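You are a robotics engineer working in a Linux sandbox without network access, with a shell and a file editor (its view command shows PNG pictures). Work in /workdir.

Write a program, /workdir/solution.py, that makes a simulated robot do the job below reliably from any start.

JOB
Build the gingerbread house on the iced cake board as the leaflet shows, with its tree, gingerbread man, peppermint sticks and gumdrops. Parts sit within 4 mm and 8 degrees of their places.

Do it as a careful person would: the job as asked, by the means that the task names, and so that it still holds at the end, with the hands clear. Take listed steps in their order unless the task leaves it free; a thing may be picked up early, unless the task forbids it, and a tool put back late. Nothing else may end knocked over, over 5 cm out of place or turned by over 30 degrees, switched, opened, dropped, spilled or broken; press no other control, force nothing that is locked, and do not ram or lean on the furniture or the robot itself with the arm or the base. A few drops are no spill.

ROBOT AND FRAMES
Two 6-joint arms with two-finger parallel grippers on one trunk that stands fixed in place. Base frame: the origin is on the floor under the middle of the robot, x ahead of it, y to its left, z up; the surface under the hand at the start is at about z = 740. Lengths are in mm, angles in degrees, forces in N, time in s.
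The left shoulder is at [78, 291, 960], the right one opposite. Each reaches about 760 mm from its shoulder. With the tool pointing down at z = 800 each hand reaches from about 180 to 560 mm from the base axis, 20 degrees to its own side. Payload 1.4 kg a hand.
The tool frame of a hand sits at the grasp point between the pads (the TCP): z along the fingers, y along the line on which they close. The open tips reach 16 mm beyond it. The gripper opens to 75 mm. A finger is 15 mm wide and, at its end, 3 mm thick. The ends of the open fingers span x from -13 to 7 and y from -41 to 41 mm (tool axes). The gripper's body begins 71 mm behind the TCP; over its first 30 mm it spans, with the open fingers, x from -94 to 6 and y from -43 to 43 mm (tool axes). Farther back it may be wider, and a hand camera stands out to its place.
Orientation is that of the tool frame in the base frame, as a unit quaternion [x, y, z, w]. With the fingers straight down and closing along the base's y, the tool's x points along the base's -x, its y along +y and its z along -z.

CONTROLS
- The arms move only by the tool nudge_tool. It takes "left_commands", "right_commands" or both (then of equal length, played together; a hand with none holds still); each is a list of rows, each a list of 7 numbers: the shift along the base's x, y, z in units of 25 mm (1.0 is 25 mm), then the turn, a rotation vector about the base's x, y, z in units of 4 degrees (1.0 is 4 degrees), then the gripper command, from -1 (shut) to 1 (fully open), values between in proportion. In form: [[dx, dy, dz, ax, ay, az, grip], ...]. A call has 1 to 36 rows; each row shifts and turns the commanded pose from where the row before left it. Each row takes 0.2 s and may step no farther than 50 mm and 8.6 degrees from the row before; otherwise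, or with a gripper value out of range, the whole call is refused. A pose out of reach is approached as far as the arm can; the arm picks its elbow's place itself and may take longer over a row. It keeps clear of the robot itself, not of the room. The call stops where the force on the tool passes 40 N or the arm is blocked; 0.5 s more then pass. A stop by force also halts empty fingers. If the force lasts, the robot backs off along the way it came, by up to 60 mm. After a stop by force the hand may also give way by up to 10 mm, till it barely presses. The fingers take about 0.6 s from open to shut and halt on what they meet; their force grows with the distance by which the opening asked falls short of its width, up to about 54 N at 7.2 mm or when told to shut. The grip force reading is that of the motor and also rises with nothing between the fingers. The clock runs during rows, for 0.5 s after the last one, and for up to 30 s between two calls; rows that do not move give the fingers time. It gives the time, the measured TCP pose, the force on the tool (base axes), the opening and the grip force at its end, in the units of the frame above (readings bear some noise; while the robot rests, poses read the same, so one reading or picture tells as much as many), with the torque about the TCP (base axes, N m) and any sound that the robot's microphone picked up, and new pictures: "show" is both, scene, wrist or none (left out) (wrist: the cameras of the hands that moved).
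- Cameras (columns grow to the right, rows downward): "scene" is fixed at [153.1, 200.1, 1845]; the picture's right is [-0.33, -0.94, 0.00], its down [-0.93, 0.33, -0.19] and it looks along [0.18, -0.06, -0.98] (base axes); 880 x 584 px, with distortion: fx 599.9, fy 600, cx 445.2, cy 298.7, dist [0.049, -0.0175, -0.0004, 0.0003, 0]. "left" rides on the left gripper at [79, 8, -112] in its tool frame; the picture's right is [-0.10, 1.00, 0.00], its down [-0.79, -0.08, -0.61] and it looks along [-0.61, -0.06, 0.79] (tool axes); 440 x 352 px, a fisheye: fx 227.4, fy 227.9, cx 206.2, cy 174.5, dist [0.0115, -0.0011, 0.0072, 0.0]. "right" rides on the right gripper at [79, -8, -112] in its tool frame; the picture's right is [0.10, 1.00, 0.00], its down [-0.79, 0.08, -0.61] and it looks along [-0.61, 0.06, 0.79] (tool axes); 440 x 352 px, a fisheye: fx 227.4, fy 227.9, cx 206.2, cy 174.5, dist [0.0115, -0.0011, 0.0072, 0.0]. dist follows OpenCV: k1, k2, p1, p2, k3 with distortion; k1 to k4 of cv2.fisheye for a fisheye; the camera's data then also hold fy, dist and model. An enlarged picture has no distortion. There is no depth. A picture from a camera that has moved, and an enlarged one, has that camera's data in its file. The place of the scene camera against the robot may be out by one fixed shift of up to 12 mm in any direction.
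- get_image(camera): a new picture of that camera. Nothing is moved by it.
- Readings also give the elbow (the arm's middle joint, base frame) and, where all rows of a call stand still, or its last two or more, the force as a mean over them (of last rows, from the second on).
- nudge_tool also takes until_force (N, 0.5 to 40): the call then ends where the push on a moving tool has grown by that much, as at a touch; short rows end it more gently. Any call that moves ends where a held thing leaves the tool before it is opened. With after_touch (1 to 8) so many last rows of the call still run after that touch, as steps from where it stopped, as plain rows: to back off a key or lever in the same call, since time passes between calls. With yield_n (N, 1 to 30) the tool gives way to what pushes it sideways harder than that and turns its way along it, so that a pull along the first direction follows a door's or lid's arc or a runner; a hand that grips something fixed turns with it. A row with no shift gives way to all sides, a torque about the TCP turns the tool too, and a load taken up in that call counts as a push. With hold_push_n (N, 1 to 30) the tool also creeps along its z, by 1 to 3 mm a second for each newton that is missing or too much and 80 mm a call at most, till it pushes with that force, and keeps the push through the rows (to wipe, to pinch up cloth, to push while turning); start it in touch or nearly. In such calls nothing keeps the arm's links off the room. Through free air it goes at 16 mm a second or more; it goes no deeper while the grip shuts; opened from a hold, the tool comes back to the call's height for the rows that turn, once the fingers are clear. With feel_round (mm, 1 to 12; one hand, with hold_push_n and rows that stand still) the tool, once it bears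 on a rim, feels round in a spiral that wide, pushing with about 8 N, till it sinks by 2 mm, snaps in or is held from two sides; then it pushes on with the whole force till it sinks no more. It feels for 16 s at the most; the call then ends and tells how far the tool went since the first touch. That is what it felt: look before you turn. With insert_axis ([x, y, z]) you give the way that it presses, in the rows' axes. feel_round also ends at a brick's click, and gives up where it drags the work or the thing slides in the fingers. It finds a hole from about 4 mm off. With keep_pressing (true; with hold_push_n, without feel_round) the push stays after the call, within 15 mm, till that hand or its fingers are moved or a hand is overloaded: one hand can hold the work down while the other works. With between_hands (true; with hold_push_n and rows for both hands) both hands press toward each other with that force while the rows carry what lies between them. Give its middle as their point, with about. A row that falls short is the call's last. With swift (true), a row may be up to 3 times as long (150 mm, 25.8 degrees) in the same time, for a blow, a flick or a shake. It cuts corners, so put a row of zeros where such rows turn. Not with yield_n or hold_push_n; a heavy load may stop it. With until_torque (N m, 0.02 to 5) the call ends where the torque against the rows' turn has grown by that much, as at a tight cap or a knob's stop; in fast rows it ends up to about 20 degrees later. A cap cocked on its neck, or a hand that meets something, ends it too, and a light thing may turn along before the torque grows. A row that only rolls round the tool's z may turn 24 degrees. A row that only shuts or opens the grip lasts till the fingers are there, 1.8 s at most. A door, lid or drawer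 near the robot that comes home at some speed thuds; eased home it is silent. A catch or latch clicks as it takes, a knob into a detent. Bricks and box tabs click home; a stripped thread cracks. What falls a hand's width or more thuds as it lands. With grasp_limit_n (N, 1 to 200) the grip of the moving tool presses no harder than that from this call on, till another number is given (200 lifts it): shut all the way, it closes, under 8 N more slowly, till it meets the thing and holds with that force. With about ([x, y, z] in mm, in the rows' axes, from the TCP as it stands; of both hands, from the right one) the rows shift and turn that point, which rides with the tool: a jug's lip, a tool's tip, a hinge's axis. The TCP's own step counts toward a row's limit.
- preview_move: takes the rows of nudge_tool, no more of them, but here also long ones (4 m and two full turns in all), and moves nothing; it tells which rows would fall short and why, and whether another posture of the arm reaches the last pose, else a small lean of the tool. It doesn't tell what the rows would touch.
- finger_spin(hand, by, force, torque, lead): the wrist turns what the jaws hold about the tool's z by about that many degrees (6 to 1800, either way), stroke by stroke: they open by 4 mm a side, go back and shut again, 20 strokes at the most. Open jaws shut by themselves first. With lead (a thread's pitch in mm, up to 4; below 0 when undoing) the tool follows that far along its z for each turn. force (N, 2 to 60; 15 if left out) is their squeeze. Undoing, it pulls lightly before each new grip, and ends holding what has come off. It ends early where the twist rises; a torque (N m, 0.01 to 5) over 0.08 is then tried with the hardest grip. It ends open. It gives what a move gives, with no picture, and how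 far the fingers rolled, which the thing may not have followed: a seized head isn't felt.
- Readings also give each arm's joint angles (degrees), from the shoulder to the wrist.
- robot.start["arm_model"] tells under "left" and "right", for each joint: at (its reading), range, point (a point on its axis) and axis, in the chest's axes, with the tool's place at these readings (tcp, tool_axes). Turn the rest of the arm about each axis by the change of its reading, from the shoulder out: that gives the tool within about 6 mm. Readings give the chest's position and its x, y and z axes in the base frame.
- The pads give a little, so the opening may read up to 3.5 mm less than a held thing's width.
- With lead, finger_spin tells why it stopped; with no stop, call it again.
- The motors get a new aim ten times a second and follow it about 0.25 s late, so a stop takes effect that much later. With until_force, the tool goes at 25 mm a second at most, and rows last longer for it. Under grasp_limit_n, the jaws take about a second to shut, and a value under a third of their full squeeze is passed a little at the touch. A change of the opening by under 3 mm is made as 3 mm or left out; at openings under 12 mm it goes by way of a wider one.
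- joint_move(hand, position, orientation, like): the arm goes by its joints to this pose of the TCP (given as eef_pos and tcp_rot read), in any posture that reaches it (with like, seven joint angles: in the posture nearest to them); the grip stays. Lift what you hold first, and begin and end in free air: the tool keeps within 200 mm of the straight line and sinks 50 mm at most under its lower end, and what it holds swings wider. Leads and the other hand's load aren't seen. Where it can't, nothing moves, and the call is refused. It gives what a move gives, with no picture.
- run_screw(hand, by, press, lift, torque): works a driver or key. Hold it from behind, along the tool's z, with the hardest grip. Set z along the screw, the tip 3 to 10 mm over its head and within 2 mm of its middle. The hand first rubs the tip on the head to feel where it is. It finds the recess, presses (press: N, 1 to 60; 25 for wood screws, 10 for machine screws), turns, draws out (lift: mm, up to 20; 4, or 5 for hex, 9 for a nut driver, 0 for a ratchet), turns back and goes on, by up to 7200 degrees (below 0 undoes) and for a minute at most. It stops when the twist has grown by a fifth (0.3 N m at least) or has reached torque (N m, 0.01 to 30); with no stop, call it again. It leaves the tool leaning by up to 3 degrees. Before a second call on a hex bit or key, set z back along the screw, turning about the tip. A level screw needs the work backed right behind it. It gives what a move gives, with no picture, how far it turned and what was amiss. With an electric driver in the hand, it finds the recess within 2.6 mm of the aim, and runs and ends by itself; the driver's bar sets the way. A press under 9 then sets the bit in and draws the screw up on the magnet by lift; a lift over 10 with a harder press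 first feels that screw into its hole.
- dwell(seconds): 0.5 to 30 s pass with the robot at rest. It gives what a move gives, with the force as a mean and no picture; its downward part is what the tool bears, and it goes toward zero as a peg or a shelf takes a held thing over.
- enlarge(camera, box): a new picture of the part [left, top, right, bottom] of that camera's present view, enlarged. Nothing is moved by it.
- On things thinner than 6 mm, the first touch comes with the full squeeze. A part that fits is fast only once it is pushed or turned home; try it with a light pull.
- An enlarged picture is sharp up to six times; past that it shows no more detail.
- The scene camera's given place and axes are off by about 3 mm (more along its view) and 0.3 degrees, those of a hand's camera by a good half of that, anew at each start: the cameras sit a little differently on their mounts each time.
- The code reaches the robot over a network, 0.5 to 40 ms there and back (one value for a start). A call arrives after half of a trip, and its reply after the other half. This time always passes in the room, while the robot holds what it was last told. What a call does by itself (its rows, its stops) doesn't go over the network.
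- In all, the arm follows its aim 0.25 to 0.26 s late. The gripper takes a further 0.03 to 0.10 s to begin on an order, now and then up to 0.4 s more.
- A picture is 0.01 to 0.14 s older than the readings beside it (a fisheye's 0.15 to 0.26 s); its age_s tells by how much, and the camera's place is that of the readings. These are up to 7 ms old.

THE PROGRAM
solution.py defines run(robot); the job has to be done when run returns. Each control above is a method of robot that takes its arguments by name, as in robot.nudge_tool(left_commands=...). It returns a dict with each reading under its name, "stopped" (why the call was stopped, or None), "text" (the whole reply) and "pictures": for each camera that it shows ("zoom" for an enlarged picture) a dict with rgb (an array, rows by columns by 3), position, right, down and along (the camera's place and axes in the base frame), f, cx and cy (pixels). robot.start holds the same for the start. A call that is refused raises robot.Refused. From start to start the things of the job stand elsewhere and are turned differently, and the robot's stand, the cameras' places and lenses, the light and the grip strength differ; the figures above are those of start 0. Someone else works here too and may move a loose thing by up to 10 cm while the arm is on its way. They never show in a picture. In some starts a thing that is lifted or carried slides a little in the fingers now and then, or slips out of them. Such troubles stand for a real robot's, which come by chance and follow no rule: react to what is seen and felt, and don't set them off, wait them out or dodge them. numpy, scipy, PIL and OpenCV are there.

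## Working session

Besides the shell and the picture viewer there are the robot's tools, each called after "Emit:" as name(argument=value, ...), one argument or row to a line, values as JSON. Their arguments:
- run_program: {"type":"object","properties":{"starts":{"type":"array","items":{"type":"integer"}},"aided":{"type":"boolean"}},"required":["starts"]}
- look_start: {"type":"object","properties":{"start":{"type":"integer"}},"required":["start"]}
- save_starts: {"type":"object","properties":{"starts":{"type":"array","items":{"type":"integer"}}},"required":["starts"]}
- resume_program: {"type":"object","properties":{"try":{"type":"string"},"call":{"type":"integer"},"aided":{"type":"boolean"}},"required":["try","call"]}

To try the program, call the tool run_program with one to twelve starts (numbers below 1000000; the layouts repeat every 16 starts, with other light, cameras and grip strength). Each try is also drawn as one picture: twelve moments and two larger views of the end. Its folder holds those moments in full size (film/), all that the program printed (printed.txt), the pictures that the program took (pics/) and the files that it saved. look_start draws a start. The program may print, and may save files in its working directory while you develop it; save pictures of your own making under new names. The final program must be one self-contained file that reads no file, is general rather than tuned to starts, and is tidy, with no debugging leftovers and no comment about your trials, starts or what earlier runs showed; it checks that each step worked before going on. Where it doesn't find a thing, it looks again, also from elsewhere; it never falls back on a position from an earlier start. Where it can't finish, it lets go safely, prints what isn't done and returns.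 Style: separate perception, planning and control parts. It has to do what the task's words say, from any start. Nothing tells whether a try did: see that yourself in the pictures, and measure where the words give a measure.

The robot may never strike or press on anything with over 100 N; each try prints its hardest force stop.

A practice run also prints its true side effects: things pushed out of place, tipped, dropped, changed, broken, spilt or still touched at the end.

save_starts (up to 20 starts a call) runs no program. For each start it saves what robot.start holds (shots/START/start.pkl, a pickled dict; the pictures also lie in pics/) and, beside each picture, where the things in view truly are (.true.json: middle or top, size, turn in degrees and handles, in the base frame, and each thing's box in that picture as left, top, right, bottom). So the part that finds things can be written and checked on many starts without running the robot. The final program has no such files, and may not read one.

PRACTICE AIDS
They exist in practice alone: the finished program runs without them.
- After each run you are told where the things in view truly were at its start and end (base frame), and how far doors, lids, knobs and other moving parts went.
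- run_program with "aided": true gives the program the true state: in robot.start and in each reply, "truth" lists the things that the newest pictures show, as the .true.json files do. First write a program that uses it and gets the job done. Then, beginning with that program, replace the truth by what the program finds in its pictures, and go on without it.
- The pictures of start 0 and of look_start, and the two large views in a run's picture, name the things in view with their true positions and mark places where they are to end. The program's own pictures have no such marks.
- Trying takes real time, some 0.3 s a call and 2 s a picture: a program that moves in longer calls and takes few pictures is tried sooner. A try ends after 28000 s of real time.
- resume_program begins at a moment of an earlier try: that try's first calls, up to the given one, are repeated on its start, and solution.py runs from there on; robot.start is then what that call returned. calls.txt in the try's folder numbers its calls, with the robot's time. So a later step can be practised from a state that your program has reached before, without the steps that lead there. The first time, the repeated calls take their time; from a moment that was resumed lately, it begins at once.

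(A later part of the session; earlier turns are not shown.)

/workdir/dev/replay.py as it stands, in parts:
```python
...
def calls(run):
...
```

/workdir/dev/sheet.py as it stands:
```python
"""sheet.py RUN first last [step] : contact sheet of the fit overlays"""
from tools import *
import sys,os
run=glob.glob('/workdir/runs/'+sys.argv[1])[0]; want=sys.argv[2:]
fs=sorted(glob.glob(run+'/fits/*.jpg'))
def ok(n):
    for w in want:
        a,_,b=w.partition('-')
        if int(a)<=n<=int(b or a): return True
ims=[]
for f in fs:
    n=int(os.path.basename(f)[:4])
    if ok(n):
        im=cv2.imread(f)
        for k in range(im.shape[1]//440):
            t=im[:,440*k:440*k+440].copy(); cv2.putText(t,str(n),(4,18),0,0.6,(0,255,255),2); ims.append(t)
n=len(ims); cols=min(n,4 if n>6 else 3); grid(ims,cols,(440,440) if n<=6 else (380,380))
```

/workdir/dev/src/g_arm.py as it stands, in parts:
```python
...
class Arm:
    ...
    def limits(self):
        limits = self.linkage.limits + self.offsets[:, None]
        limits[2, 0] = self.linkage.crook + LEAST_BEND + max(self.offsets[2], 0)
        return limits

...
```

View /workdir/start0/pics/000_scene.png

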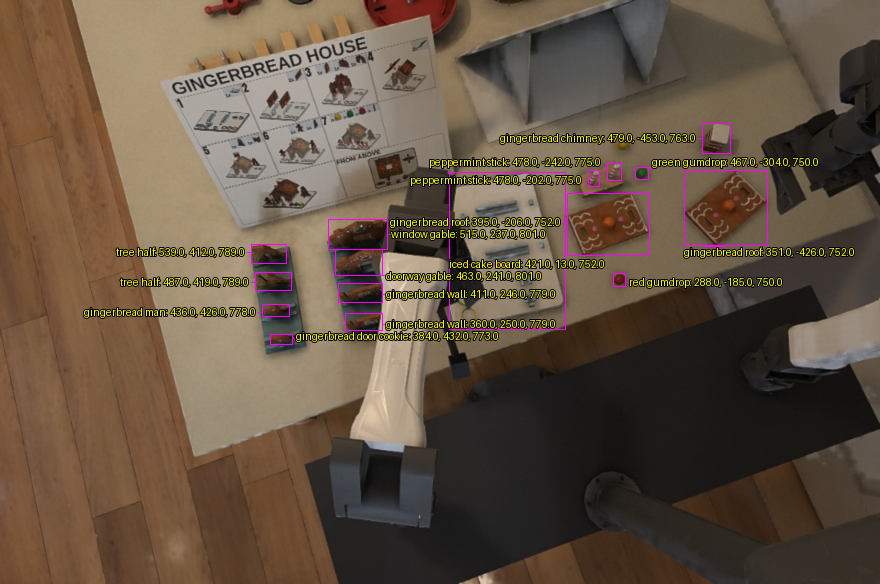

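```bash
cd /workdir; ls runs; ls runs/011_start9 runs/011_start9/film; cat runs/011_start9/log.txt | cut -c1-220 | tail -75
```

```text
002_start0
003_start6
004_start0
005_start13
005_start5
005_start6
006_start1
007_start0
007_start2
007_start9
008_start14
008_start3
009_start0
010_start1
010_start10
010_start13
010_start4
010_start6
010_start7
011_start13
011_start9
runs/011_start9:
calls.pkl
calls.txt
film
film.png
fits
log.txt
pics
printed.txt
solution.py
state_112.pkl
state_152.pkl
state_188.pkl
state_224.pkl
state_261.pkl
state_52.pkl
state_81.pkl

runs/011_start9/film:
00_0s.png
01_20s.png
02_52s.png
03_71s.png
04_98s.png
05_123s.png
06_186s.png
07_226s.png
08_287s.png
09_348s.png
10_438s.png
11_492s.png
[184 352s]   board (((118,0.62),(37,0.59)),((47,0.55),(74,0.89))) part [-0.1 0.0 0.3 0.1 0.2 0.0] hands ((1.05,0.17),(0.18,0.25))
[184 352s]   down -2 [-0.8 0.7 -0.1 0.3 -0.1 0.3] lag [0.3 0.5 1.4]
[188 356s]   board (((174,0.72),(49,0.66)),((46,0.52),(90,0.97))) part [0.2 -0.7 2.1 0.0 -0.3 -0.2] hands ((1.52,0.17),(0.66,0.17))
[188 356s]   SET window gable [-0.9 0.0 -0.1 0.4 -0.2 0.1] TRUE ([-0.1 0.0 -2.5],0.00,0)
[188 356s] STATE 188 cpu 64.78
[188 356s] PLAN doorway gable left 0.50 0 [0.3 0.0 -1.0 -1.8 0.0 88.8]
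[190 361s]   look doorway gable 229 0.93 (86,0.91) hand [-0.2 -0.1 -0.8] thing [0.7 0.5] 0.20
[192 364s]   look doorway gable 296 0.88 (121,0.98) hand [-0.0 -0.1 -0.4] thing [0.4 0.2] -0.20
[194 367s]   look doorway gable 317 0.88 (102,0.72) hand [0.6 -0.7 0.8] thing [0.2 0.4] 0.20
[194 367s]   hover 10.00 [2.5 -1.6 2.2] [-0.1 -0.6 -0.0]
[196 370s]   look doorway gable 311 0.87 (97,0.72) hand [0.0 -0.1 -0.2] thing [0.1 0.1] -0.00
[196 370s]   hover 10.00 [-0.2 -0.9 1.1] [0.4 -0.1 0.4]
[198 372s]   look doorway gable 309 0.86 (93,0.67) hand [0.1 0.1 0.1] thing [0.1 -0.0] -0.00
[198 372s]   hover 10.00 [0.3 0.8 -0.7] [-0.4 -0.3 -0.3]
[200 374s]   look doorway gable 301 0.84 (97,0.66) hand [-0.3 -0.1 0.0] thing [-0.0 0.0] -0.00
[200 374s]   down [-0.3 -0.5 1.4]
[201 377s]   gripped 3.90 19.00
[202 379s]   lifted 3.90 18.90
[203 379s]   in hand (95,0.72) [-0.1 0.0 -0.3 -0.5 -0.6 -0.6]
[208 400s]   board (((231,0.88),(47,0.44)),((147,0.85),(92,0.72))) part [1.0 0.3 -0.1 0.2 -0.8 -0.3] hands ((2.71,0.43),(3.28,0.36))
[211 403s]   board (((298,0.80),(42,0.43)),((133,0.87),(90,0.84))) part [-0.5 0.0 -0.1 -0.2 -0.1 0.4] hands ((3.33,0.27),(0.63,0.36))
[211 403s]   hover 66.00 [-2.6 -0.6 68.0 -0.2 -0.2 0.8] [2.7 1.4]
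[214 406s]   board (((308,0.82),(43,0.44)),((126,0.81),(94,0.85))) part [-0.1 0.0 0.2 -0.0 0.1 0.1] hands ((0.30,0.11),(0.38,0.10))
[214 406s]   hover 66.00 [0.0 -0.7 67.0 -0.2 -0.2 0.1] [0.0 0.8]
[217 409s]   board (((319,0.81),(34,0.52)),((135,0.85),(86,0.83))) part [0.0 -0.0 -0.0 -0.0 0.1 0.5] hands ((1.12,0.14),(0.68,0.14))
[217 409s]   down 34 [-0.7 0.2 34.6 -0.2 -0.2 0.6] lag [-0.1 -0.5 0.4]
[220 413s]   board (((318,0.79),(23,0.38)),((147,0.87),(14,0.13))) part [-0.2 -0.1 -0.0 0.1 0.2 0.4] hands ((1.22,0.28),(0.95,0.26))
[220 413s]   down -2 [8.5 -0.6 3.5 -0.1 -1.8 1.4] lag [5.9 -1.2 4.4]
[224 417s]   board (((301,0.79),(9,0.15)),((145,0.90),(17,0.18))) part [-0.9 0.4 0.9 0.9 -1.8 -0.4] hands ((2.43,0.26),(0.73,0.24))
[224 417s]   SET doorway gable [5.0 1.2 0.6 1.0 -3.2 0.9] TRUE ([5.0 -0.4 4.5],0.00,7)
[224 417s] STATE 224 cpu 72.82
[224 417s] PLAN roof left 2.40 0 [-0.6 0.4 -0.7 4.3 -2.5 20.9]
[227 430s]   look roof 127 0.82 (127,0.82) hand [2.1 -0.1 2.0] thing [-1.6 1.3] -0.10
[229 433s]   look roof 142 0.86 (142,0.86) hand [2.8 0.1 2.3] thing [-1.1 1.3] 0.20
[231 436s]   look roof 132 0.80 (132,0.80) hand [0.7 0.4 0.2] thing [-0.0 0.4] 0.30
[231 436s]   hover 10.00 [-0.2 1.3 -0.6] [0.1 -0.6 0.2]
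[233 438s]   look roof 135 0.79 (135,0.79) hand [-0.8 -0.7 -0.3] thing [0.0 -0.5] -0.00
[233 438s]   hover 10.00 [-0.4 -0.1 -0.8] [-0.1 0.4 0.1]
[235 440s]   look roof 126 0.80 (126,0.80) hand [0.2 0.3 0.3] thing [0.0 0.0] 0.00
[235 440s]   down [-1.8 -0.4 -0.1]
[236 443s]   gripped 17.90 15.20
[237 445s]   lifted 17.90 14.30
[238 445s]   in hand (98,0.61) [-1.1 0.3 0.5 -0.9 -1.3 1.1]
[242 458s]   board (((66,0.97),(86,0.62)),((87,0.91),(48,0.65))) part [0.9 0.4 -0.5 -0.1 -1.5 -0.3] hands ((1.05,0.82),(2.78,0.11))
[245 461s]   board (((68,0.89),(78,0.57)),((69,0.84),(46,0.63))) part [0.2 -0.1 0.1 0.2 -0.0 -0.3] hands ((1.46,0.11),(2.91,0.45))
[245 461s]   hover 42.00 [5.4 -1.2 40.1 0.3 -0.0 -0.7] [6.2 1.7]
[248 464s]   board (((68,0.85),(80,0.57)),((67,0.86),(51,0.67))) part [0.2 -0.1 0.2 0.2 0.0 -0.2] hands ((1.40,0.37),(0.85,0.24))
[248 464s]   hover 42.00 [0.8 -2.0 40.5 0.2 -0.1 -0.2] [1.0 2.2]
[251 466s]   board (((66,0.90),(80,0.57)),((66,0.85),(61,0.81))) part [0.1 0.0 0.1 0.1 -0.0 -0.1] hands ((0.56,0.31),(0.54,0.14))
[251 466s]   hover 42.00 [1.5 -1.0 40.1 0.3 -0.5 -0.0] [1.5 1.1]
[254 469s]   board (((73,0.89),(79,0.54)),((67,0.89),(61,0.80))) part [0.1 -0.0 0.0 -0.0 0.1 0.0] hands ((0.30,0.16),(0.62,0.18))
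[254 469s]   hover 42.00 [-0.4 0.3 41.3 0.1 0.1 0.3] [0.7 0.5]
[257 472s]   board (((84,0.85),(38,0.40)),((78,0.82),(32,0.70))) part [1.0 0.0 -0.5 -0.9 -3.0 -0.4] hands ((2.92,0.37),(1.62,0.37))
[257 472s]   down -2 [-7.4 7.6 8.1 -0.3 -2.5 -0.6] lag [10.2 -5.7 1.5]
[261 476s]   board (((124,0.96),(33,0.32)),((75,0.77),(8,0.11))) part [-0.1 0.8 -0.5 -2.9 -2.6 -0.0] hands ((2.71,0.32),(0.86,0.11))
[261 476s]   SET roof [-8.4 8.3 6.6 -3.4 -4.8 -0.5] TRUE ([26.3 -1.3 -15.8],-34.00,46)
[261 476s] STATE 261 cpu 81.04
[261 476s] PLAN roof right 0.20 0 [0.0 0.0 -1.0 -0.0 -0.0 23.0]
[263 482s]   look roof 115 0.70 (115,0.70) hand [0.1 0.2 -1.9] thing [3.4 -3.7] -0.60
[265 485s]   look roof 4 0.02 (4,0.02) hand [-0.2 -0.1 -0.0] thing [-1.0 -0.0] 0.20
[267 487s]   look roof 5 0.03 (5,0.03) hand [0.2 0.1 0.1] thing [0.1 -0.0] -0.10
[267 487s]   hover 10.00 [1.2 0.7 -0.4] [-0.1 -0.0 -0.1]
[269 489s]   look roof 7 0.03 (7,0.03) hand [0.2 0.0 0.3] thing [0.0 -0.0] 0.00
[269 489s]   down [0.6 0.3 1.2]
[270 492s]   gripped 0.00 9.30
Traceback (most recent call last):
  File "solution.py", line 1684, in run
    try: _run(_ROBOT)
         ~~~~^^^^^^^^
  File "solution.py", line 1600, in run
    pick(scene, transfer)
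    ~~~~^^^^^^^^^^^^^^^^^
  File "solution.py", line 1524, in pick
    raise Trouble(f"missed the {part.name}")
<run_path>.Trouble: missed the roof
```

```bash
cd /workdir/dev; sed -n 1,200p /workdir/runs/011_start9/log.txt | cut -c1-200 | sed -n '44,100p'; sed -n 113,135p /workdir/runs/011_start9/calls.txt | cut -c1-260
```

```text
[64 168s]   lifted 3.60 22.00
[65 168s]   in hand (84,0.82) [-0.4 -0.4 -0.3 -1.3 0.5 0.0]
[68 176s]   board (((524,0.99),(67,0.71)),((408,0.97),(77,0.64))) part [1.1 -0.1 1.5 -0.3 -1.8 -0.0] hands ((1.62,0.38),(2.37,0.69))
[71 181s]   board (((421,0.99),(54,0.59)),((398,0.94),(73,0.60))) part [-0.1 -0.3 0.1 -0.2 0.1 0.0] hands ((0.56,0.07),(0.81,0.19))
[71 181s]   hover 12.50 [-4.6 -4.1 11.3 -0.4 -0.0 -0.1] [4.6 4.3]
[74 184s]   board (((437,0.95),(56,0.66)),((404,0.99),(76,0.62))) part [-0.2 0.2 0.2 0.3 0.0 -0.3] hands ((0.32,0.14),(0.11,0.05))
[74 184s]   hover 12.50 [-0.6 -0.3 11.9 0.4 0.1 -0.4] [0.7 0.7]
[77 186s]   board (((403,0.99),(43,0.61)),((396,0.93),(51,0.57))) part [-0.0 0.1 -0.5 0.1 -0.2 -0.0] hands ((0.86,0.15),(0.45,0.03))
[77 186s]   down -2 [-0.7 0.3 0.9 0.6 -0.1 -0.2] lag [0.4 0.6 2.7]
[81 190s]   board (((462,0.98),(56,0.50)),((400,0.93),(85,0.93))) part [0.1 0.1 0.8 -1.5 0.8 0.9] hands ((2.34,0.14),(0.99,0.08))
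[81 190s]   SET wall [-1.0 0.4 -2.0 -1.1 0.7 0.6] TRUE ([1.1 0.5 -2.0],-90.00,0)
[81 190s] STATE 81 cpu 42.62
[81 190s] PLAN wall left 0.10 0 [0.0 0.0 -1.0 -0.0 0.0 49.0]
[83 194s]   look wall 238 0.94 (54,0.98) hand [-0.0 0.2 1.5] thing [-1.2 -2.7] -0.10
[85 198s]   look wall 306 0.98 (119,0.98) hand [0.2 -0.6 0.2] thing [0.7 2.5] 0.10
[87 200s]   look wall 223 0.76 (82,0.73) hand [0.6 -0.2 -1.1] thing [0.4 0.1] -0.10
[87 200s]   hover 10.00 [2.1 -2.9 3.3] [0.6 -0.2 -0.2]
[89 203s]   look wall 233 0.83 (85,0.75) hand [0.1 0.1 0.2] thing [0.1 -0.1] -0.00
[89 203s]   hover 10.00 [0.3 0.4 0.5] [0.1 -0.3 -0.0]
[91 205s]   look wall 214 0.79 (72,0.67) hand [0.2 0.1 0.3] thing [0.0 -0.0] -0.00
[91 205s]   down [-0.4 -0.1 0.8]
[92 208s]   gripped 3.40 20.00
[93 210s]   lifted 3.40 20.30
[94 210s]   in hand (86,0.86) [-0.3 -0.4 -0.1 -1.3 0.1 -0.1]
[99 226s]   board (((188,0.82),(53,0.63)),((209,0.92),(74,0.75))) part [-0.0 -0.2 3.5 -0.6 -0.6 0.1] hands ((1.67,0.52),(2.28,1.00))
[102 229s]   board (((141,0.83),(53,0.62)),((209,0.95),(76,0.78))) part [0.1 -0.3 -0.2 -0.3 -0.3 0.1] hands ((0.77,0.10),(0.58,0.13))
[102 229s]   hover 12.50 [-0.5 -2.2 11.3 -0.4 -0.2 -0.1] [0.5 2.3]
[105 232s]   board (((151,0.82),(51,0.60)),((200,0.94),(75,0.78))) part [0.0 -0.1 -0.2 0.0 -0.1 -0.1] hands ((0.61,0.30),(0.41,0.05))
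[105 232s]   hover 12.50 [-0.0 -0.7 12.1 0.2 -0.2 0.2] [0.0 0.9]
[108 234s]   board (((159,0.94),(50,0.59)),((191,0.83),(53,0.71))) part [-0.1 -0.1 0.4 -0.1 0.0 -0.0] hands ((1.26,0.18),(0.62,0.06))
[108 234s]   down -2 [-0.5 -0.6 2.1 -0.2 0.1 0.2] lag [0.3 1.2 3.3]
[112 238s]   board (((168,0.81),(59,0.55)),((201,0.86),(56,0.88))) part [-0.4 0.1 0.3 -0.2 -0.5 -1.0] hands ((1.46,0.21),(0.50,0.09))
[112 238s]   SET wall [-0.2 -0.4 -1.0 -0.4 -0.2 -0.8] TRUE ([1.7 0.0 -2.0],-90.00,0)
[112 238s] STATE 112 cpu 47.70
[112 238s] PLAN door left 0.70 0 [-0.1 0.0 -1.0 -4.4 -0.0 44.0]
[114 247s]   look door 165 0.84 (29,0.58) hand [0.5 -0.1 2.5] thing [-1.0 0.1] 0.40
[116 250s]   look door 213 0.83 (38,0.68) hand [0.3 0.4 0.5] thing [-0.9 1.5] -0.30
[118 252s]   look door 162 0.64 (35,0.50) hand [0.0 -0.1 0.0] thing [-0.0 -0.0] -0.10
[118 252s]   hover 10.00 [1.9 1.3 1.4] [0.1 0.4 0.1]
[120 255s]   look door 171 0.67 (32,0.47) hand [0.1 0.1 0.4] thing [-0.0 0.0] 0.20
[120 255s]   hover 10.00 [-0.1 0.4 0.1] [-0.0 0.2 -0.2]
[122 257s]   look door 152 0.58 (30,0.40) hand [-0.1 -0.7 -0.2] thing [0.0 -0.1] 0.10
[122 257s]   down [0.1 -0.3 0.3]
[123 259s]   gripped 5.60 19.90
[124 261s]   lifted 5.60 19.80
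[125 261s]   in hand (70,0.80) [-0.1 -0.1 -0.1 -0.9 0.5 -0.5]
[130 281s]   board (((188,0.89),(37,0.88)),((59,0.26),(0,0.00))) part [-0.1 -0.0 -0.1 -0.1 0.2 -0.1] hands ((3.14,0.23),(2.07,0.96))
[133 285s]   board (((270,0.87),(42,0.89)),((78,0.22),(0,0.00))) part [-0.1 0.0 -0.1 -0.1 0.3 0.0] hands ((1.50,0.65),(1.20,0.81))
[133 285s]   hover 12.50 [13.0 7.6 10.3 0.7 -0.6 -0.2] [13.0 7.6]
[136 288s]   board (((280,0.90),(42,0.89)),((83,0.25),(0,0.00))) part [-0.1 -0.0 -0.1 -0.0 0.3 0.0] hands ((0.52,0.36),(0.40,0.11))
[136 288s]   hover 12.50 [4.9 3.7 10.9 -0.1 -0.2 -0.0] [4.9 3.7]
[139 290s]   board (((284,0.91),(42,0.91)),((88,0.27),(5,0.17))) part [-0.1 -0.0 -0.1 -0.0 -0.1 0.0] hands ((0.55,0.14),(0.66,0.10))
[139 290s]   hover 12.50 [2.1 2.5 12.2 -0.2 -0.0 0.2] [2.1 2.5]
[142 293s]   board (((273,0.86),(39,0.85)),((87,0.26),(4,0.13))) part [0.0 0.0 -0.1 0.1 0.1 0.1] hands ((0.37,0.10),(0.79,0.07))
[142 293s]   hover 12.50 [2.4 1.3 11.0 -0.0 0.1 -0.0] [2.4 1.3]
[145 296s]   board (((275,0.88),(42,0.91)),((85,0.26),(0,0.00))) part [-0.0 -0.0 -0.0 -0.0 0.0 0.0] hands ((0.26,0.06),(0.34,0.06))
[145 296s]   hover 12.50 [3.0 1.9 12.1 0.1 -0.0 0.2] [3.0 1.9]
113 246.7 s nudge_tool
114 246.7 s enlarge
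115 249.8 s nudge_tool
116 249.9 s enlarge
117 252.5 s nudge_tool
118 252.6 s enlarge
119 255.0 s nudge_tool
120 255.0 s enlarge
121 256.8 s nudge_tool
122 256.9 s enlarge
123 259.3 s nudge_tool
124 261.4 s nudge_tool
125 261.5 s enlarge
126 272.4 s nudge_tool
127 273.8 s nudge_tool
128 281.2 s nudge_tool
129 281.3 s enlarge
130 281.3 s enlarge
131 284.8 s nudge_tool
132 284.8 s enlarge
133 284.9 s enlarge
134 287.5 s nudge_tool
135 287.5 s enlarge
```

```bash
cd /workdir/dev; cat > /tmp/t1.py <<'E'
from replay import *
from scipy.spatial.transform import Rotation as Ro
np.set_printoptions(suppress=True,precision=1,linewidth=200)
d,c=calls('011_start9')
st=c[0][3]
aim={h:(np.array(st[h+'_eef_pos']),Ro.from_quat(st[h+'_tcp_rot'])) for h in('left','right')}
for n,name,a,r in c[1:]:
    if name!='nudge_tool': continue
    for h in('left','right'):
        if h+'_commands' in a:
            p,R=aim[h]
            for row in a[h+'_commands']:
                p=p+25*np.array(row[:3]); R=Ro.from_rotvec(np.radians(4*np.array(row[3:6])))*R
            aim[h]=(p,R)
            if 105<n<155:
                print(n,h,len(a[h+'_commands']),p,np.array(r[h+'_eef_pos'])-p,np.degrees((Ro.from_quat(r[h+'_tcp_rot'])*R.inv()).as_rotvec()),r['stopped'],np.array(r[h+'_joint angles']), r['text'][:0])
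for n in (124,125,126,127):
    if c[n][1]=='nudge_tool': print(c[n][3]['text'][:900])
E
./py /tmp/t1.py
```

```text
106 left 7 [379.9  31.7 776.8] [-35.4  -4.2  20.8] [ -2.5   4.7 -32.2] None [ 48.8  46.3   0.   82.8  53.8  92.4 -38.5] 
109 left 3 [379.9  31.7 776.8] [-35.3  -5.   17.5] [ -2.4   4.8 -32.2] None [ 48.8  46.9   0.   82.6  53.5  92.5 -38.5] 
110 left 9 [380.5  31.8 818.6] [-34.6  -4.9  12.5] [ -2.6   4.9 -32.4] None [ 48.7  43.8   0.   79.1  60.1  92.5 -38.4] 
113 left 34 [350.6 501.4 889.3] [-35.3  -6.   16.7] [ -1.    2.3 -33.1] None [-38.8  17.2   0.  100.8  60.4  98.9  50. ] 
115 left 12 [347.2 439.2 819.1] [-34.1  -5.6  16.7] [ -0.3  -0.  -33.1] None [-32.3  17.2   0.  118.5  45.1  95.1  57.9] 
117 left 9 [348.9 440.2 781.8] [-34.   -5.6  17. ] [ -0.7   0.2 -33.3] None [-32.1  23.    0.  120.6  37.7  95.3  57.2] 
119 left 9 [350.4 441.9 783.2] [-34.3  -5.6  17.4] [ -0.7   0.5 -32.9] None [-32.   23.    0.  120.   38.2  95.8  57.8] 
121 left 6 [350.3 441.4 773. ] [-34.5  -5.5  17.2] [ -0.3   0.6 -32.8] None [-31.8  24.2   0.  121.3  35.5  96.1  57.8] 
123 left 3 [350.3 441.4 773. ] [-35.2  -5.2  15.8] [ -0.4   0.5 -32.7] None [-32.   24.3   0.  121.5  35.2  96.1  57.8] 
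124 left 8 [350.4 442.5 804.1] [-33.7  -5.   13.4] [ -0.2   0.7 -32.8] None [-32.   20.3   0.  119.1  41.2  96.1  57.8] 
126 left 36 [340.1 -62.7 817.1] [-32.8  -3.2  18. ] [ -6.6  -0.2 -32.6] None [ 55.9  53.6   0.   59.3  67.8  81.5 -33.6] 
127 left 4 [336.  -63.7 805.2] [-36.1  -3.   17.1] [ -6.4   0.9 -32.4] None [ 56.7  54.7   0.   60.4  66.4  82.3 -29.9] 
128 right 16 [ 140.5 -133.3  922.1] [-0.3 -1.4 -1. ] [-0.9  0.7  0.5] None [102.1 -34.    0.  150.6  55.4 145.9  87.4] 
131 left 12 [392.5 -33.4 788. ] [-35.7  -3.1  17.2] [ -4.5   2.3 -32.6] None [ 50.6  58.2   0.   57.8  65.7  86.5 -36.4] 
134 left 9 [395.4 -41.3 788.4] [-35.9  -3.   17.2] [ -4.    1.9 -32.9] None [ 51.1  59.4   0.   55.3  66.1  86.9 -35.9] 
137 left 9 [396.3 -42.8 789.2] [-35.8  -4.   17.3] [ -4.2   1.5 -32.8] None [ 51.1  59.7   0.   54.3  66.3  86.7 -35.7] 
140 left 9 [396.7 -42.4 789. ] [-35.1  -4.   16.7] [ -4.2   1.4 -32.8] None [ 51.   59.8   0.   54.4  66.1  86.6 -36. ] 
143 left 9 [396.1 -42.7 790. ] [-35.1  -3.3  17. ] [ -4.1   1.7 -32.7] None [ 51.   59.8   0.   54.3  66.5  86.6 -35.9] 
146 left 7 [397.  -44.6 774.9] [-37.1  -0.2  26.1] [ -3.5   1.8 -32.6] None [ 51.1  60.    0.   55.2  65.7  86.9 -35.9] 
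149 left 3 [397.  -44.6 774.9] [-35.   -2.7  16.7] [ -3.7   1.  -32.6] None [ 51.2  60.7   0.   55.9  63.5  87.3 -35.8] 
150 left 9 [395.3 -42.1 814.4] [-34.4  -4.6  11.5] [ -3.6   1.5 -32.6] None [ 51.3  58.    0.   53.2  68.7  87.4 -35.6] 
153 left 21 [495.1 291.1 937.9] [-35.1  -4.   16.8] [ -5.9  -0.1 -32.7] None [  6.1  36.4   0.   62.   86.4  85.5 -78.9] 
clock: 261.4
left_eef_pos: [316.7, 437.5, 817.5]
left_tcp_rot: [-0.705, 0.708, 0.054, 0.007]
left_wrist_force: [0.4, -1.0, -1.2]
left_ft_torque: [-0.01, -0.04, -0.01]
left_finger_gap: 5.6
left_finger_force: 19.8
left_joint angles: [-32.0, 20.3, 0.0, 119.1, 41.2, 96.1, 57.8]
left_elbow: [154.9, 358.7, 1208.0]
right_eef_pos: [197.1, -37.9, 925.7]
right_tcp_rot: [0.248, 0.877, 0.222, 0.348]
right_wrist_force: [-0.3, -0.2, 0.4]
right_ft_torque: [-0.01, 0.03, -0.01]
right_finger_gap: 75.0
right_finger_force: 0.0
right_joint angles: [77.2, -19.4, 0.0, 143.4, 26.7, 130.8, 97.6]
right_elbow: [45.1, -365.9, 1209.0]
left joints allow a turn about the tool's z of: [190.0, -60.0]
chest position: [0.1, 0.0, 960.0]
chest axes: [[1.0, 0.0, 0.0], [0.0, 1.0, 0.0], [0.0, 0.0, 1.0]]
clock: 272.4
left_eef_pos: [307.3, -65.9, 835.1]
left_tcp_rot: [0.702, 0.709, -0.071, -0.021]
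left_wrist_force: [-0.5, 0.9, 1.3]
left_ft_torque: [0.02, 0.01, -0.03]
left_finger_gap: 5.6
left_finger_force: 20.1
left_joint angles: [55.9, 53.6, 0.0, 59.3, 67.8, 81.5, -33.6]
left_elbow: [189.9, 107.1, 1116.9]
right_eef_pos: [197.2, -37.9, 925.7]
right_tcp_rot: [0.248, 0.877, 0.222, 0.348]
right_wrist_force: [0.8, -0.1, 0.0]
right_ft_torque: [-0.02, 0.04, 0.02]
right_finger_gap: 75.0
right_finger_force: 0.1
right_joint angles: [77.2, -19.4, 0.0, 143.4, 26.6, 130.8, 97.6]
right_elbow: [45.1, -365.9, 1209.0]
left joints allow a turn about the tool's z of: [80.0, -150.0]
chest position: [0.1, 0.0, 960.0]
chest axes: [[1.0, 0.0, 0.0], [0.0, 1.0, 0.0], [0.0, 0.0, 1.0]]
clock: 273.8
left_eef_pos: [299.9, -66.7, 822.3]
left_tcp_rot: [0.683, 0.727, -0.062, -0.028]
left_wrist_force: [0.1, 0.5, 1.0]
left_ft_torque: [-0.02, 0.02, -0.02]
left_finger_gap: 5.6
left_finger_force: 19.6
left_joint angles: [56.7, 54.7, 0.0, 60.4, 66.4, 82.3, -29.9]
left_elbow: [188.9, 102.9, 1112.9]
right_eef_pos: [197.2, -37.9, 925.8]
right_tcp_rot: [0.248, 0.877, 0.222, 0.348]
right_wrist_force: [0.1, -0.2, 0.4]
right_ft_torque: [-0.02, 0.06, 0.0]
right_finger_gap: 75.0
right_finger_force: 0.0
right_joint angles: [77.2, -19.4, 0.0, 143.4, 26.6, 130.8, 97.6]
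right_elbow: [45.1, -365.9, 1209.0]
left joints allow a turn about the tool's z of: [80.0, -150.0]
chest position: [0.1, 0.0, 960.0]
chest axes: [[1.0, 0.0, 0.0], [0.0, 1.0, 0.0], [0.0, 0.0, 1.0]]
```

```bash
cd /workdir/dev; sed -i 's/if 105<n<155:/if n<70:/; /^for n in (124/,$d' /tmp/t1.py; ./py /tmp/t1.py | cut -c1-170
```

```text
1 right 14 [ 222.  -375.5 1081.4] [-1.3  1.4 -0.1] [0.3 0.3 0.7] None [-25.  -24.9   0.   99.9  83.6  89.6  -0.6] 
2 left 17 [ 202.6  357.6 1016.3] [-0.6 -1.6  0.5] [-0.7  0.3 -0.7] None [-22.  -19.7   0.  111.7  83.6  89.5  -0.7] 
4 left 13 [ 239.1  316.9 1081.5] [-1.9 -1.7  0. ] [-0.3  0.4 -0.7] None [ -4.8 -25.4   0.  100.1  83.   90.2   0.2] 
6 left 15 [ 204.9  242.9 1015.7] [-1.5 -0.8  0.1] [-0.2  0.6 -0.7] None [ 21.9 -19.7   0.  111.9  82.9  89.8  -0.3] 
8 left 14 [ 188.   173.8 1081.8] [-1.8  0.7  0. ] [-0.   0.5 -0.7] None [ 44.7 -25.2   0.  100.   83.1  89.8  -0.1] 
10 left 19 [ 223.3  377.  1081.3] [-1.9 -2.2  0.2] [-0.4  0.2 -0.7] None [-24.8 -25.1   0.  100.   83.1  90.1   0.1] 
11 right 12 [ 204.  -358.8 1015.9] [-0.9  1.3  0.8] [0.7 0.4 0.7] None [-22.1 -19.8   0.  111.8  83.1  89.8  -0.1] 
13 right 13 [ 239.4 -316.5 1081.2] [-1.7  0.6  0.1] [0.2 0.6 0.5] None [ -4.9 -25.    0.  100.   83.   90.2   0.2] 
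15 right 15 [ 204.3 -242.1 1015.5] [-1.6  0.3  0.9] [0.4 0.5 0.5] None [ 21.7 -20.2   0.  112.1  82.8  89.5  -0.2] 
17 right 14 [ 187.9 -173.  1081. ] [-1.6 -1.3 -0. ] [-0.3  0.4  0.6] None [ 45.2 -24.9   0.  100.   83.1  90.3   0. ] 
19 right 19 [ 223.8 -376.6 1081.4] [-0.2  2.4  0.1] [0.4 0.4 0.7] None [-24.5 -24.7   0.   99.8  83.   90.1   0.4] 
20 left 22 [347.6  35.6 968.2] [-2.   0.9  1.2] [-0.2  0.3 -0.9] None [42.  15.5  0.  89.5 53.9 89.6  4.7] 
22 left 15 [411.2 145.6 973.4] [-0.9 -0.9 -0.2] [-0.7  0.2 -0.5] None [ 11.3  34.    0.   67.   80.9  53.  -28. ] 
24 left 23 [392.3 125.9 930.1] [-0.6 -0.7  2.2] [-0.4 -0.  -0.6] None [  20.1   10.1    0.   106.7   51.1   58.6 -103.1] 
26 left 15 [290.  125.  959.7] [-0.7  0.6  0.5] [ 0.3  0.4 -0.6] None [ 42.1 -18.1   0.  128.2  38.7  87.8 -44.6] 
28 left 20 [398.8 -10.9 925.3] [-1.1 -0.4  0. ] [-0.1  0.9 -0.6] None [  47.8   47.1    0.    50.6   86.4   89.3 -103.6] 
30 left 23 [332.1 -21.  973.1] [-1.5  0.4 -1.8] [ 0.3  1.  -0.6] None [ 55.5  43.5   0.   47.1  86.  105.9   5.5] 
32 left 25 [409.6 -14.2 926.7] [-33.8  -0.9  14.1] [  1.3  -0.5 -33.4] None [41.3 47.   0.  46.8 87.8 94.9 77.4] 
34 left 15 [267.1  22.1 967.1] [-35.9  -2.8  14.9] [ 17.4  -5.2 -27.8] None [ 64.5  -8.1   0.  115.3  53.  115.7 104.5] 
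36 left 21 [ 237.7  367.1 1054.2] [-35.   -5.2  15.9] [ 11.4   1.4 -31.1] None [-29.1 -31.4   0.  106.   82.7  85.3   2.3] 
37 right 20 [ 339.   -89.6 1011.4] [-1.1 -0.5  0.3] [-0.3  0.7  0.7] None [36.3  7.1  0.  89.9 62.1 89.4  4.3] 
39 right 14 [ 420.2 -182.5  978.7] [-1.1  1.5  0. ] [0.6 0.3 0.3] None [  6.   30.5   0.   70.3  78.6  54.1 -28.6] 
41 right 27 [420.8  -6.7 930. ] [-0.7  0.5 -1.2] [-0.   0.7  0.3] None [  44.2   45.     0.    53.6   83.4   89.4 -107.6] 
43 right 15 [ 400.2 -153.2  939.5] [-1.2  0.8  2.2] [ 0.2 -0.   0.3] None [  15.5    6.1    0.   109.9   49.6   58.3 -107.2] 
45 right 15 [ 321.7 -115.5  936.3] [-1.1 -0.4  0.6] [-0.2  0.5  0.7] None [ 40.3 -11.9   0.  130.4  27.9  88.6 -46.7] 
47 right 18 [253.7  23.9 979. ] [-0.6 -1.1 -1.2] [-0.7  1.   0.5] None [ 70.2  28.5   0.   72.3  78.2 125.5  42.3] 
49 right 23 [424.4 -11.3 932. ] [-1.1 -0.  -1. ] [0.4 0.8 0.4] None [ 33.7  44.9   0.   53.1  83.1  91.5 102.8] 
51 right 16 [249.6 -43.  975.5] [-1.1 -1.   0.8] [-0.4  0.6  0.9] None [ 58.6 -14.9   0.  123.9  44.7 113.9  98.5] 
53 left 26 [344.3 269.8 861.1] [-34.5  -4.9  16.7] [ -6.7  -4.3 -31.9] None [  9.5   7.1   0.  120.1  57.6  77.9 -74.9] 
55 left 11 [390.6 269.7 811.1] [-34.5  -5.3  16.4] [ -5.1  -2.7 -32.7] None [  9.8  19.5   0.  117.2  45.7  80.8 -75.1] 
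57 left 9 [394.3 268.  789.9] [-34.2  -4.9  16.3] [ -5.1  -2.7 -32.7] None [  9.8  22.6   0.  118.5  40.9  80.6 -74.8] 
59 left 9 [395.1 267.2 792.9] [-35.   -4.8  15.9] [ -4.7  -2.5 -32.8] None [ 10.2  22.3   0.  118.3  41.3  81.1 -74.4] 
61 left 7 [395.2 268.  777. ] [-34.4  -5.5  16.2] [ -4.5  -2.7 -32.7] None [ 10.1  24.5   0.  119.4  37.9  81.1 -74.2] 
63 left 3 [395.2 268.  777. ] [-34.6  -5.1  15.1] [ -4.6  -2.8 -32.5] None [ 10.1  24.6   0.  119.6  37.6  81.1 -74.1] 
64 left 8 [396.4 267.4 809.3] [-33.6  -5.5  12.6] [ -4.5  -2.8 -32.6] None [ 10.2  20.7   0.  116.9  43.8  81.1 -73.8] 
66 left 22 [449.4  17.2 798.1] [-35.6  -4.9  17.3] [ -2.9  -2.3 -32.7] None [ 40.6  50.1   0.   69.6  55.3  83.1 -46.2] 
69 left 9 [459.3  30.4 788.2] [-35.2  -4.6  17.3] [ -3.5  -1.1 -32.9] None [ 39.   52.7   0.   67.3  57.1  84.1 -48.6] 
```

```bash
cd /workdir/dev; cat > /tmp/t2.py <<'E'
from replay import *
np.set_printoptions(suppress=True,precision=2,linewidth=200)
d,c=calls('011_start9')
for n in (30,32):
    print(c[n][3]['text'][:1200]); print({k:v for k,v in c[n][3].items() if k not in('text','truth','pictures') and not k.startswith(('left','right','chest'))})
print(np.array(c[32][2]['left_commands']))
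import collections
for run in ('011_start9','011_start13'):
  d,c=calls(run)
  for n,name,a,r in c[1:]:
    if name=='nudge_tool':
        t=[l for l in r['text'].split('\n') if not l.startswith(('left_','right_','chest','clock','left joints','right joints'))]
        if any(t): print(run,n,t)
E
./py /tmp/t2.py | cut -c1-400
```

```text
clock: 76.3
left_eef_pos: [330.6, -20.6, 971.3]
left_tcp_rot: [0.415, 0.899, 0.104, 0.095]
left_wrist_force: [0.3, -3.4, 1.4]
left_ft_torque: [-0.01, 0.07, -0.03]
left_finger_gap: 75.0
left_finger_force: 0.1
left_joint angles: [55.5, 43.5, 0.0, 47.1, 86.0, 105.9, 5.5]
left_elbow: [174.0, 133.9, 1150.9]
right_eef_pos: [223.6, -374.4, 1081.2]
right_tcp_rot: [0.212, 0.958, -0.041, 0.186]
right_wrist_force: [-0.1, -0.1, -0.3]
right_ft_torque: [0.02, 0.01, -0.02]
right_finger_gap: 75.0
right_finger_force: 0.1
right_joint angles: [-24.5, -24.8, 0.0, 99.9, 82.9, 90.2, 0.5]
right_elbow: [-23.0, -262.2, 1200.2]
left joints allow a turn about the tool's z of: [130.0, -110.0]
chest position: [0.1, 0.0, 960.0]
chest axes: [[1.0, 0.0, 0.0], [0.0, 1.0, 0.0], [0.0, 0.0, 1.0]]
{'stopped': None, 'clock': 76.3}
clock: 80.0
left_eef_pos: [375.8, -15.1, 940.8]
left_tcp_rot: [-0.309, 0.95, 0.034, 0.029]
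left_wrist_force: [-1.2, 2.0, -0.8]
left_ft_torque: [0.0, 0.0, -0.01]
left_finger_gap: 75.0
left_finger_force: 0.1
left_joint angles: [41.3, 47.0, 0.0, 46.8, 87.8, 94.9, 77.4]
left_elbow: [219.9, 159.1, 1140.0]
left hand out of reach, approached as far as the arm can: row 14 (row 14: joint 4 at its end (1 is at the shoulder); short by 9.0 mm and 7.0 degrees)
right_eef_pos: [223.7, -374.4, 1081.2]
right_tcp_rot: [0.212, 0.958, -0.041, 0.186]
right_wrist_force: [-0.2, 0.3, 0.1]
right_ft_torque: [0.02, 0.02, 0.02]
right_finger_gap: 75.0
right_finger_force: 0.1
right_joint angles: [-24.5, -24.8, 0.0, 99.9, 82.9, 90.2, 0.5]
right_elbow: [-23.0, -262.2, 1200.2]
left joints allow a turn about the tool's z of: [0.0, -30.0]
chest position: [0.1, 0.0, 960.0]
chest axes: [[1.0, 0.0, 0.0], [0.0, 1.0, 0.0], [0.0, 0.0, 1.0]]
{'stopped': None, 'clock': 80.0}
[[ 0.01  0.02 -0.05 -0.15  0.04  0.58  1.  ]
 [ 0.03  0.03 -0.1  -0.29  0.08  1.16  1.  ]
 [ 0.05  0.03 -0.14 -0.42  0.11  1.75  1.  ]
 [ 0.07  0.01 -0.13 -0.39  0.11  1.75  1.  ]
 [ 0.09  0.   -0.12 -0.36  0.11  1.76  1.  ]
 [ 0.11 -0.01 -0.11 -0.34  0.11  1.76  1.  ]
 [ 0.13 -0.01 -0.1  -0.31  0.11  1.77  1.  ]
 [ 0.16 -0.01 -0.09 -0.29  0.11  1.77  1.  ]
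 [ 0.18 -0.01 -0.08 -0.26  0.11  1.78  1.  ]
 [ 0.2  -0.01 -0.08 -0.23  0.12  1.78  1.  ]
 [ 0.22  0.   -0.07 -0.21  0.12  1.78  1.  ]
 [ 0.25  0.01 -0.07 -0.18  0.13  1.78  1.  ]
 [ 0.27  0.03 -0.07 -0.16  0.13  1.79  1.  ]
 [ 0.29  0.05 -0.06 -0.14  0.14  1.79  1.  ]
 [ 0.3   0.07 -0.06 -0.11  0.15  1.79  1.  ]
 [ 0.32  0.09 -0.06 -0.09  0.16  1.79  1.  ]
 [ 0.22  0.07 -0.04 -0.05  0.11  1.19  1.  ]
 [ 0.11  0.04 -0.02 -0.02  0.06  0.6   1.  ]
 [ 0.    0.    0.    0.    0.    0.    1.  ]
 [ 0.01 -0.02 -0.04  0.04 -0.05  0.11  1.  ]
 [ 0.02 -0.03 -0.09  0.07 -0.1   0.22  1.  ]
 [ 0.03 -0.04 -0.13  0.1  -0.15  0.33  1.  ]
 [ 0.02 -0.03 -0.09  0.07 -0.1   0.22  1.  ]
 [ 0.01 -0.01 -0.04  0.03 -0.05  0.11  1.  ]
 [ 0.    0.    0.    0.    0.    0.    1.  ]]
011_start9 32 ['left hand out of reach, approached as far as the arm can: row 14 (row 14: joint 4 at its end (1 is at the shoulder); short by 9.0 mm and 7.0 degrees)']
```

```bash
cd /workdir/dev
./py sheet.py 011_start9 74 105 142 214 254 263
```

```text
(no output)
```

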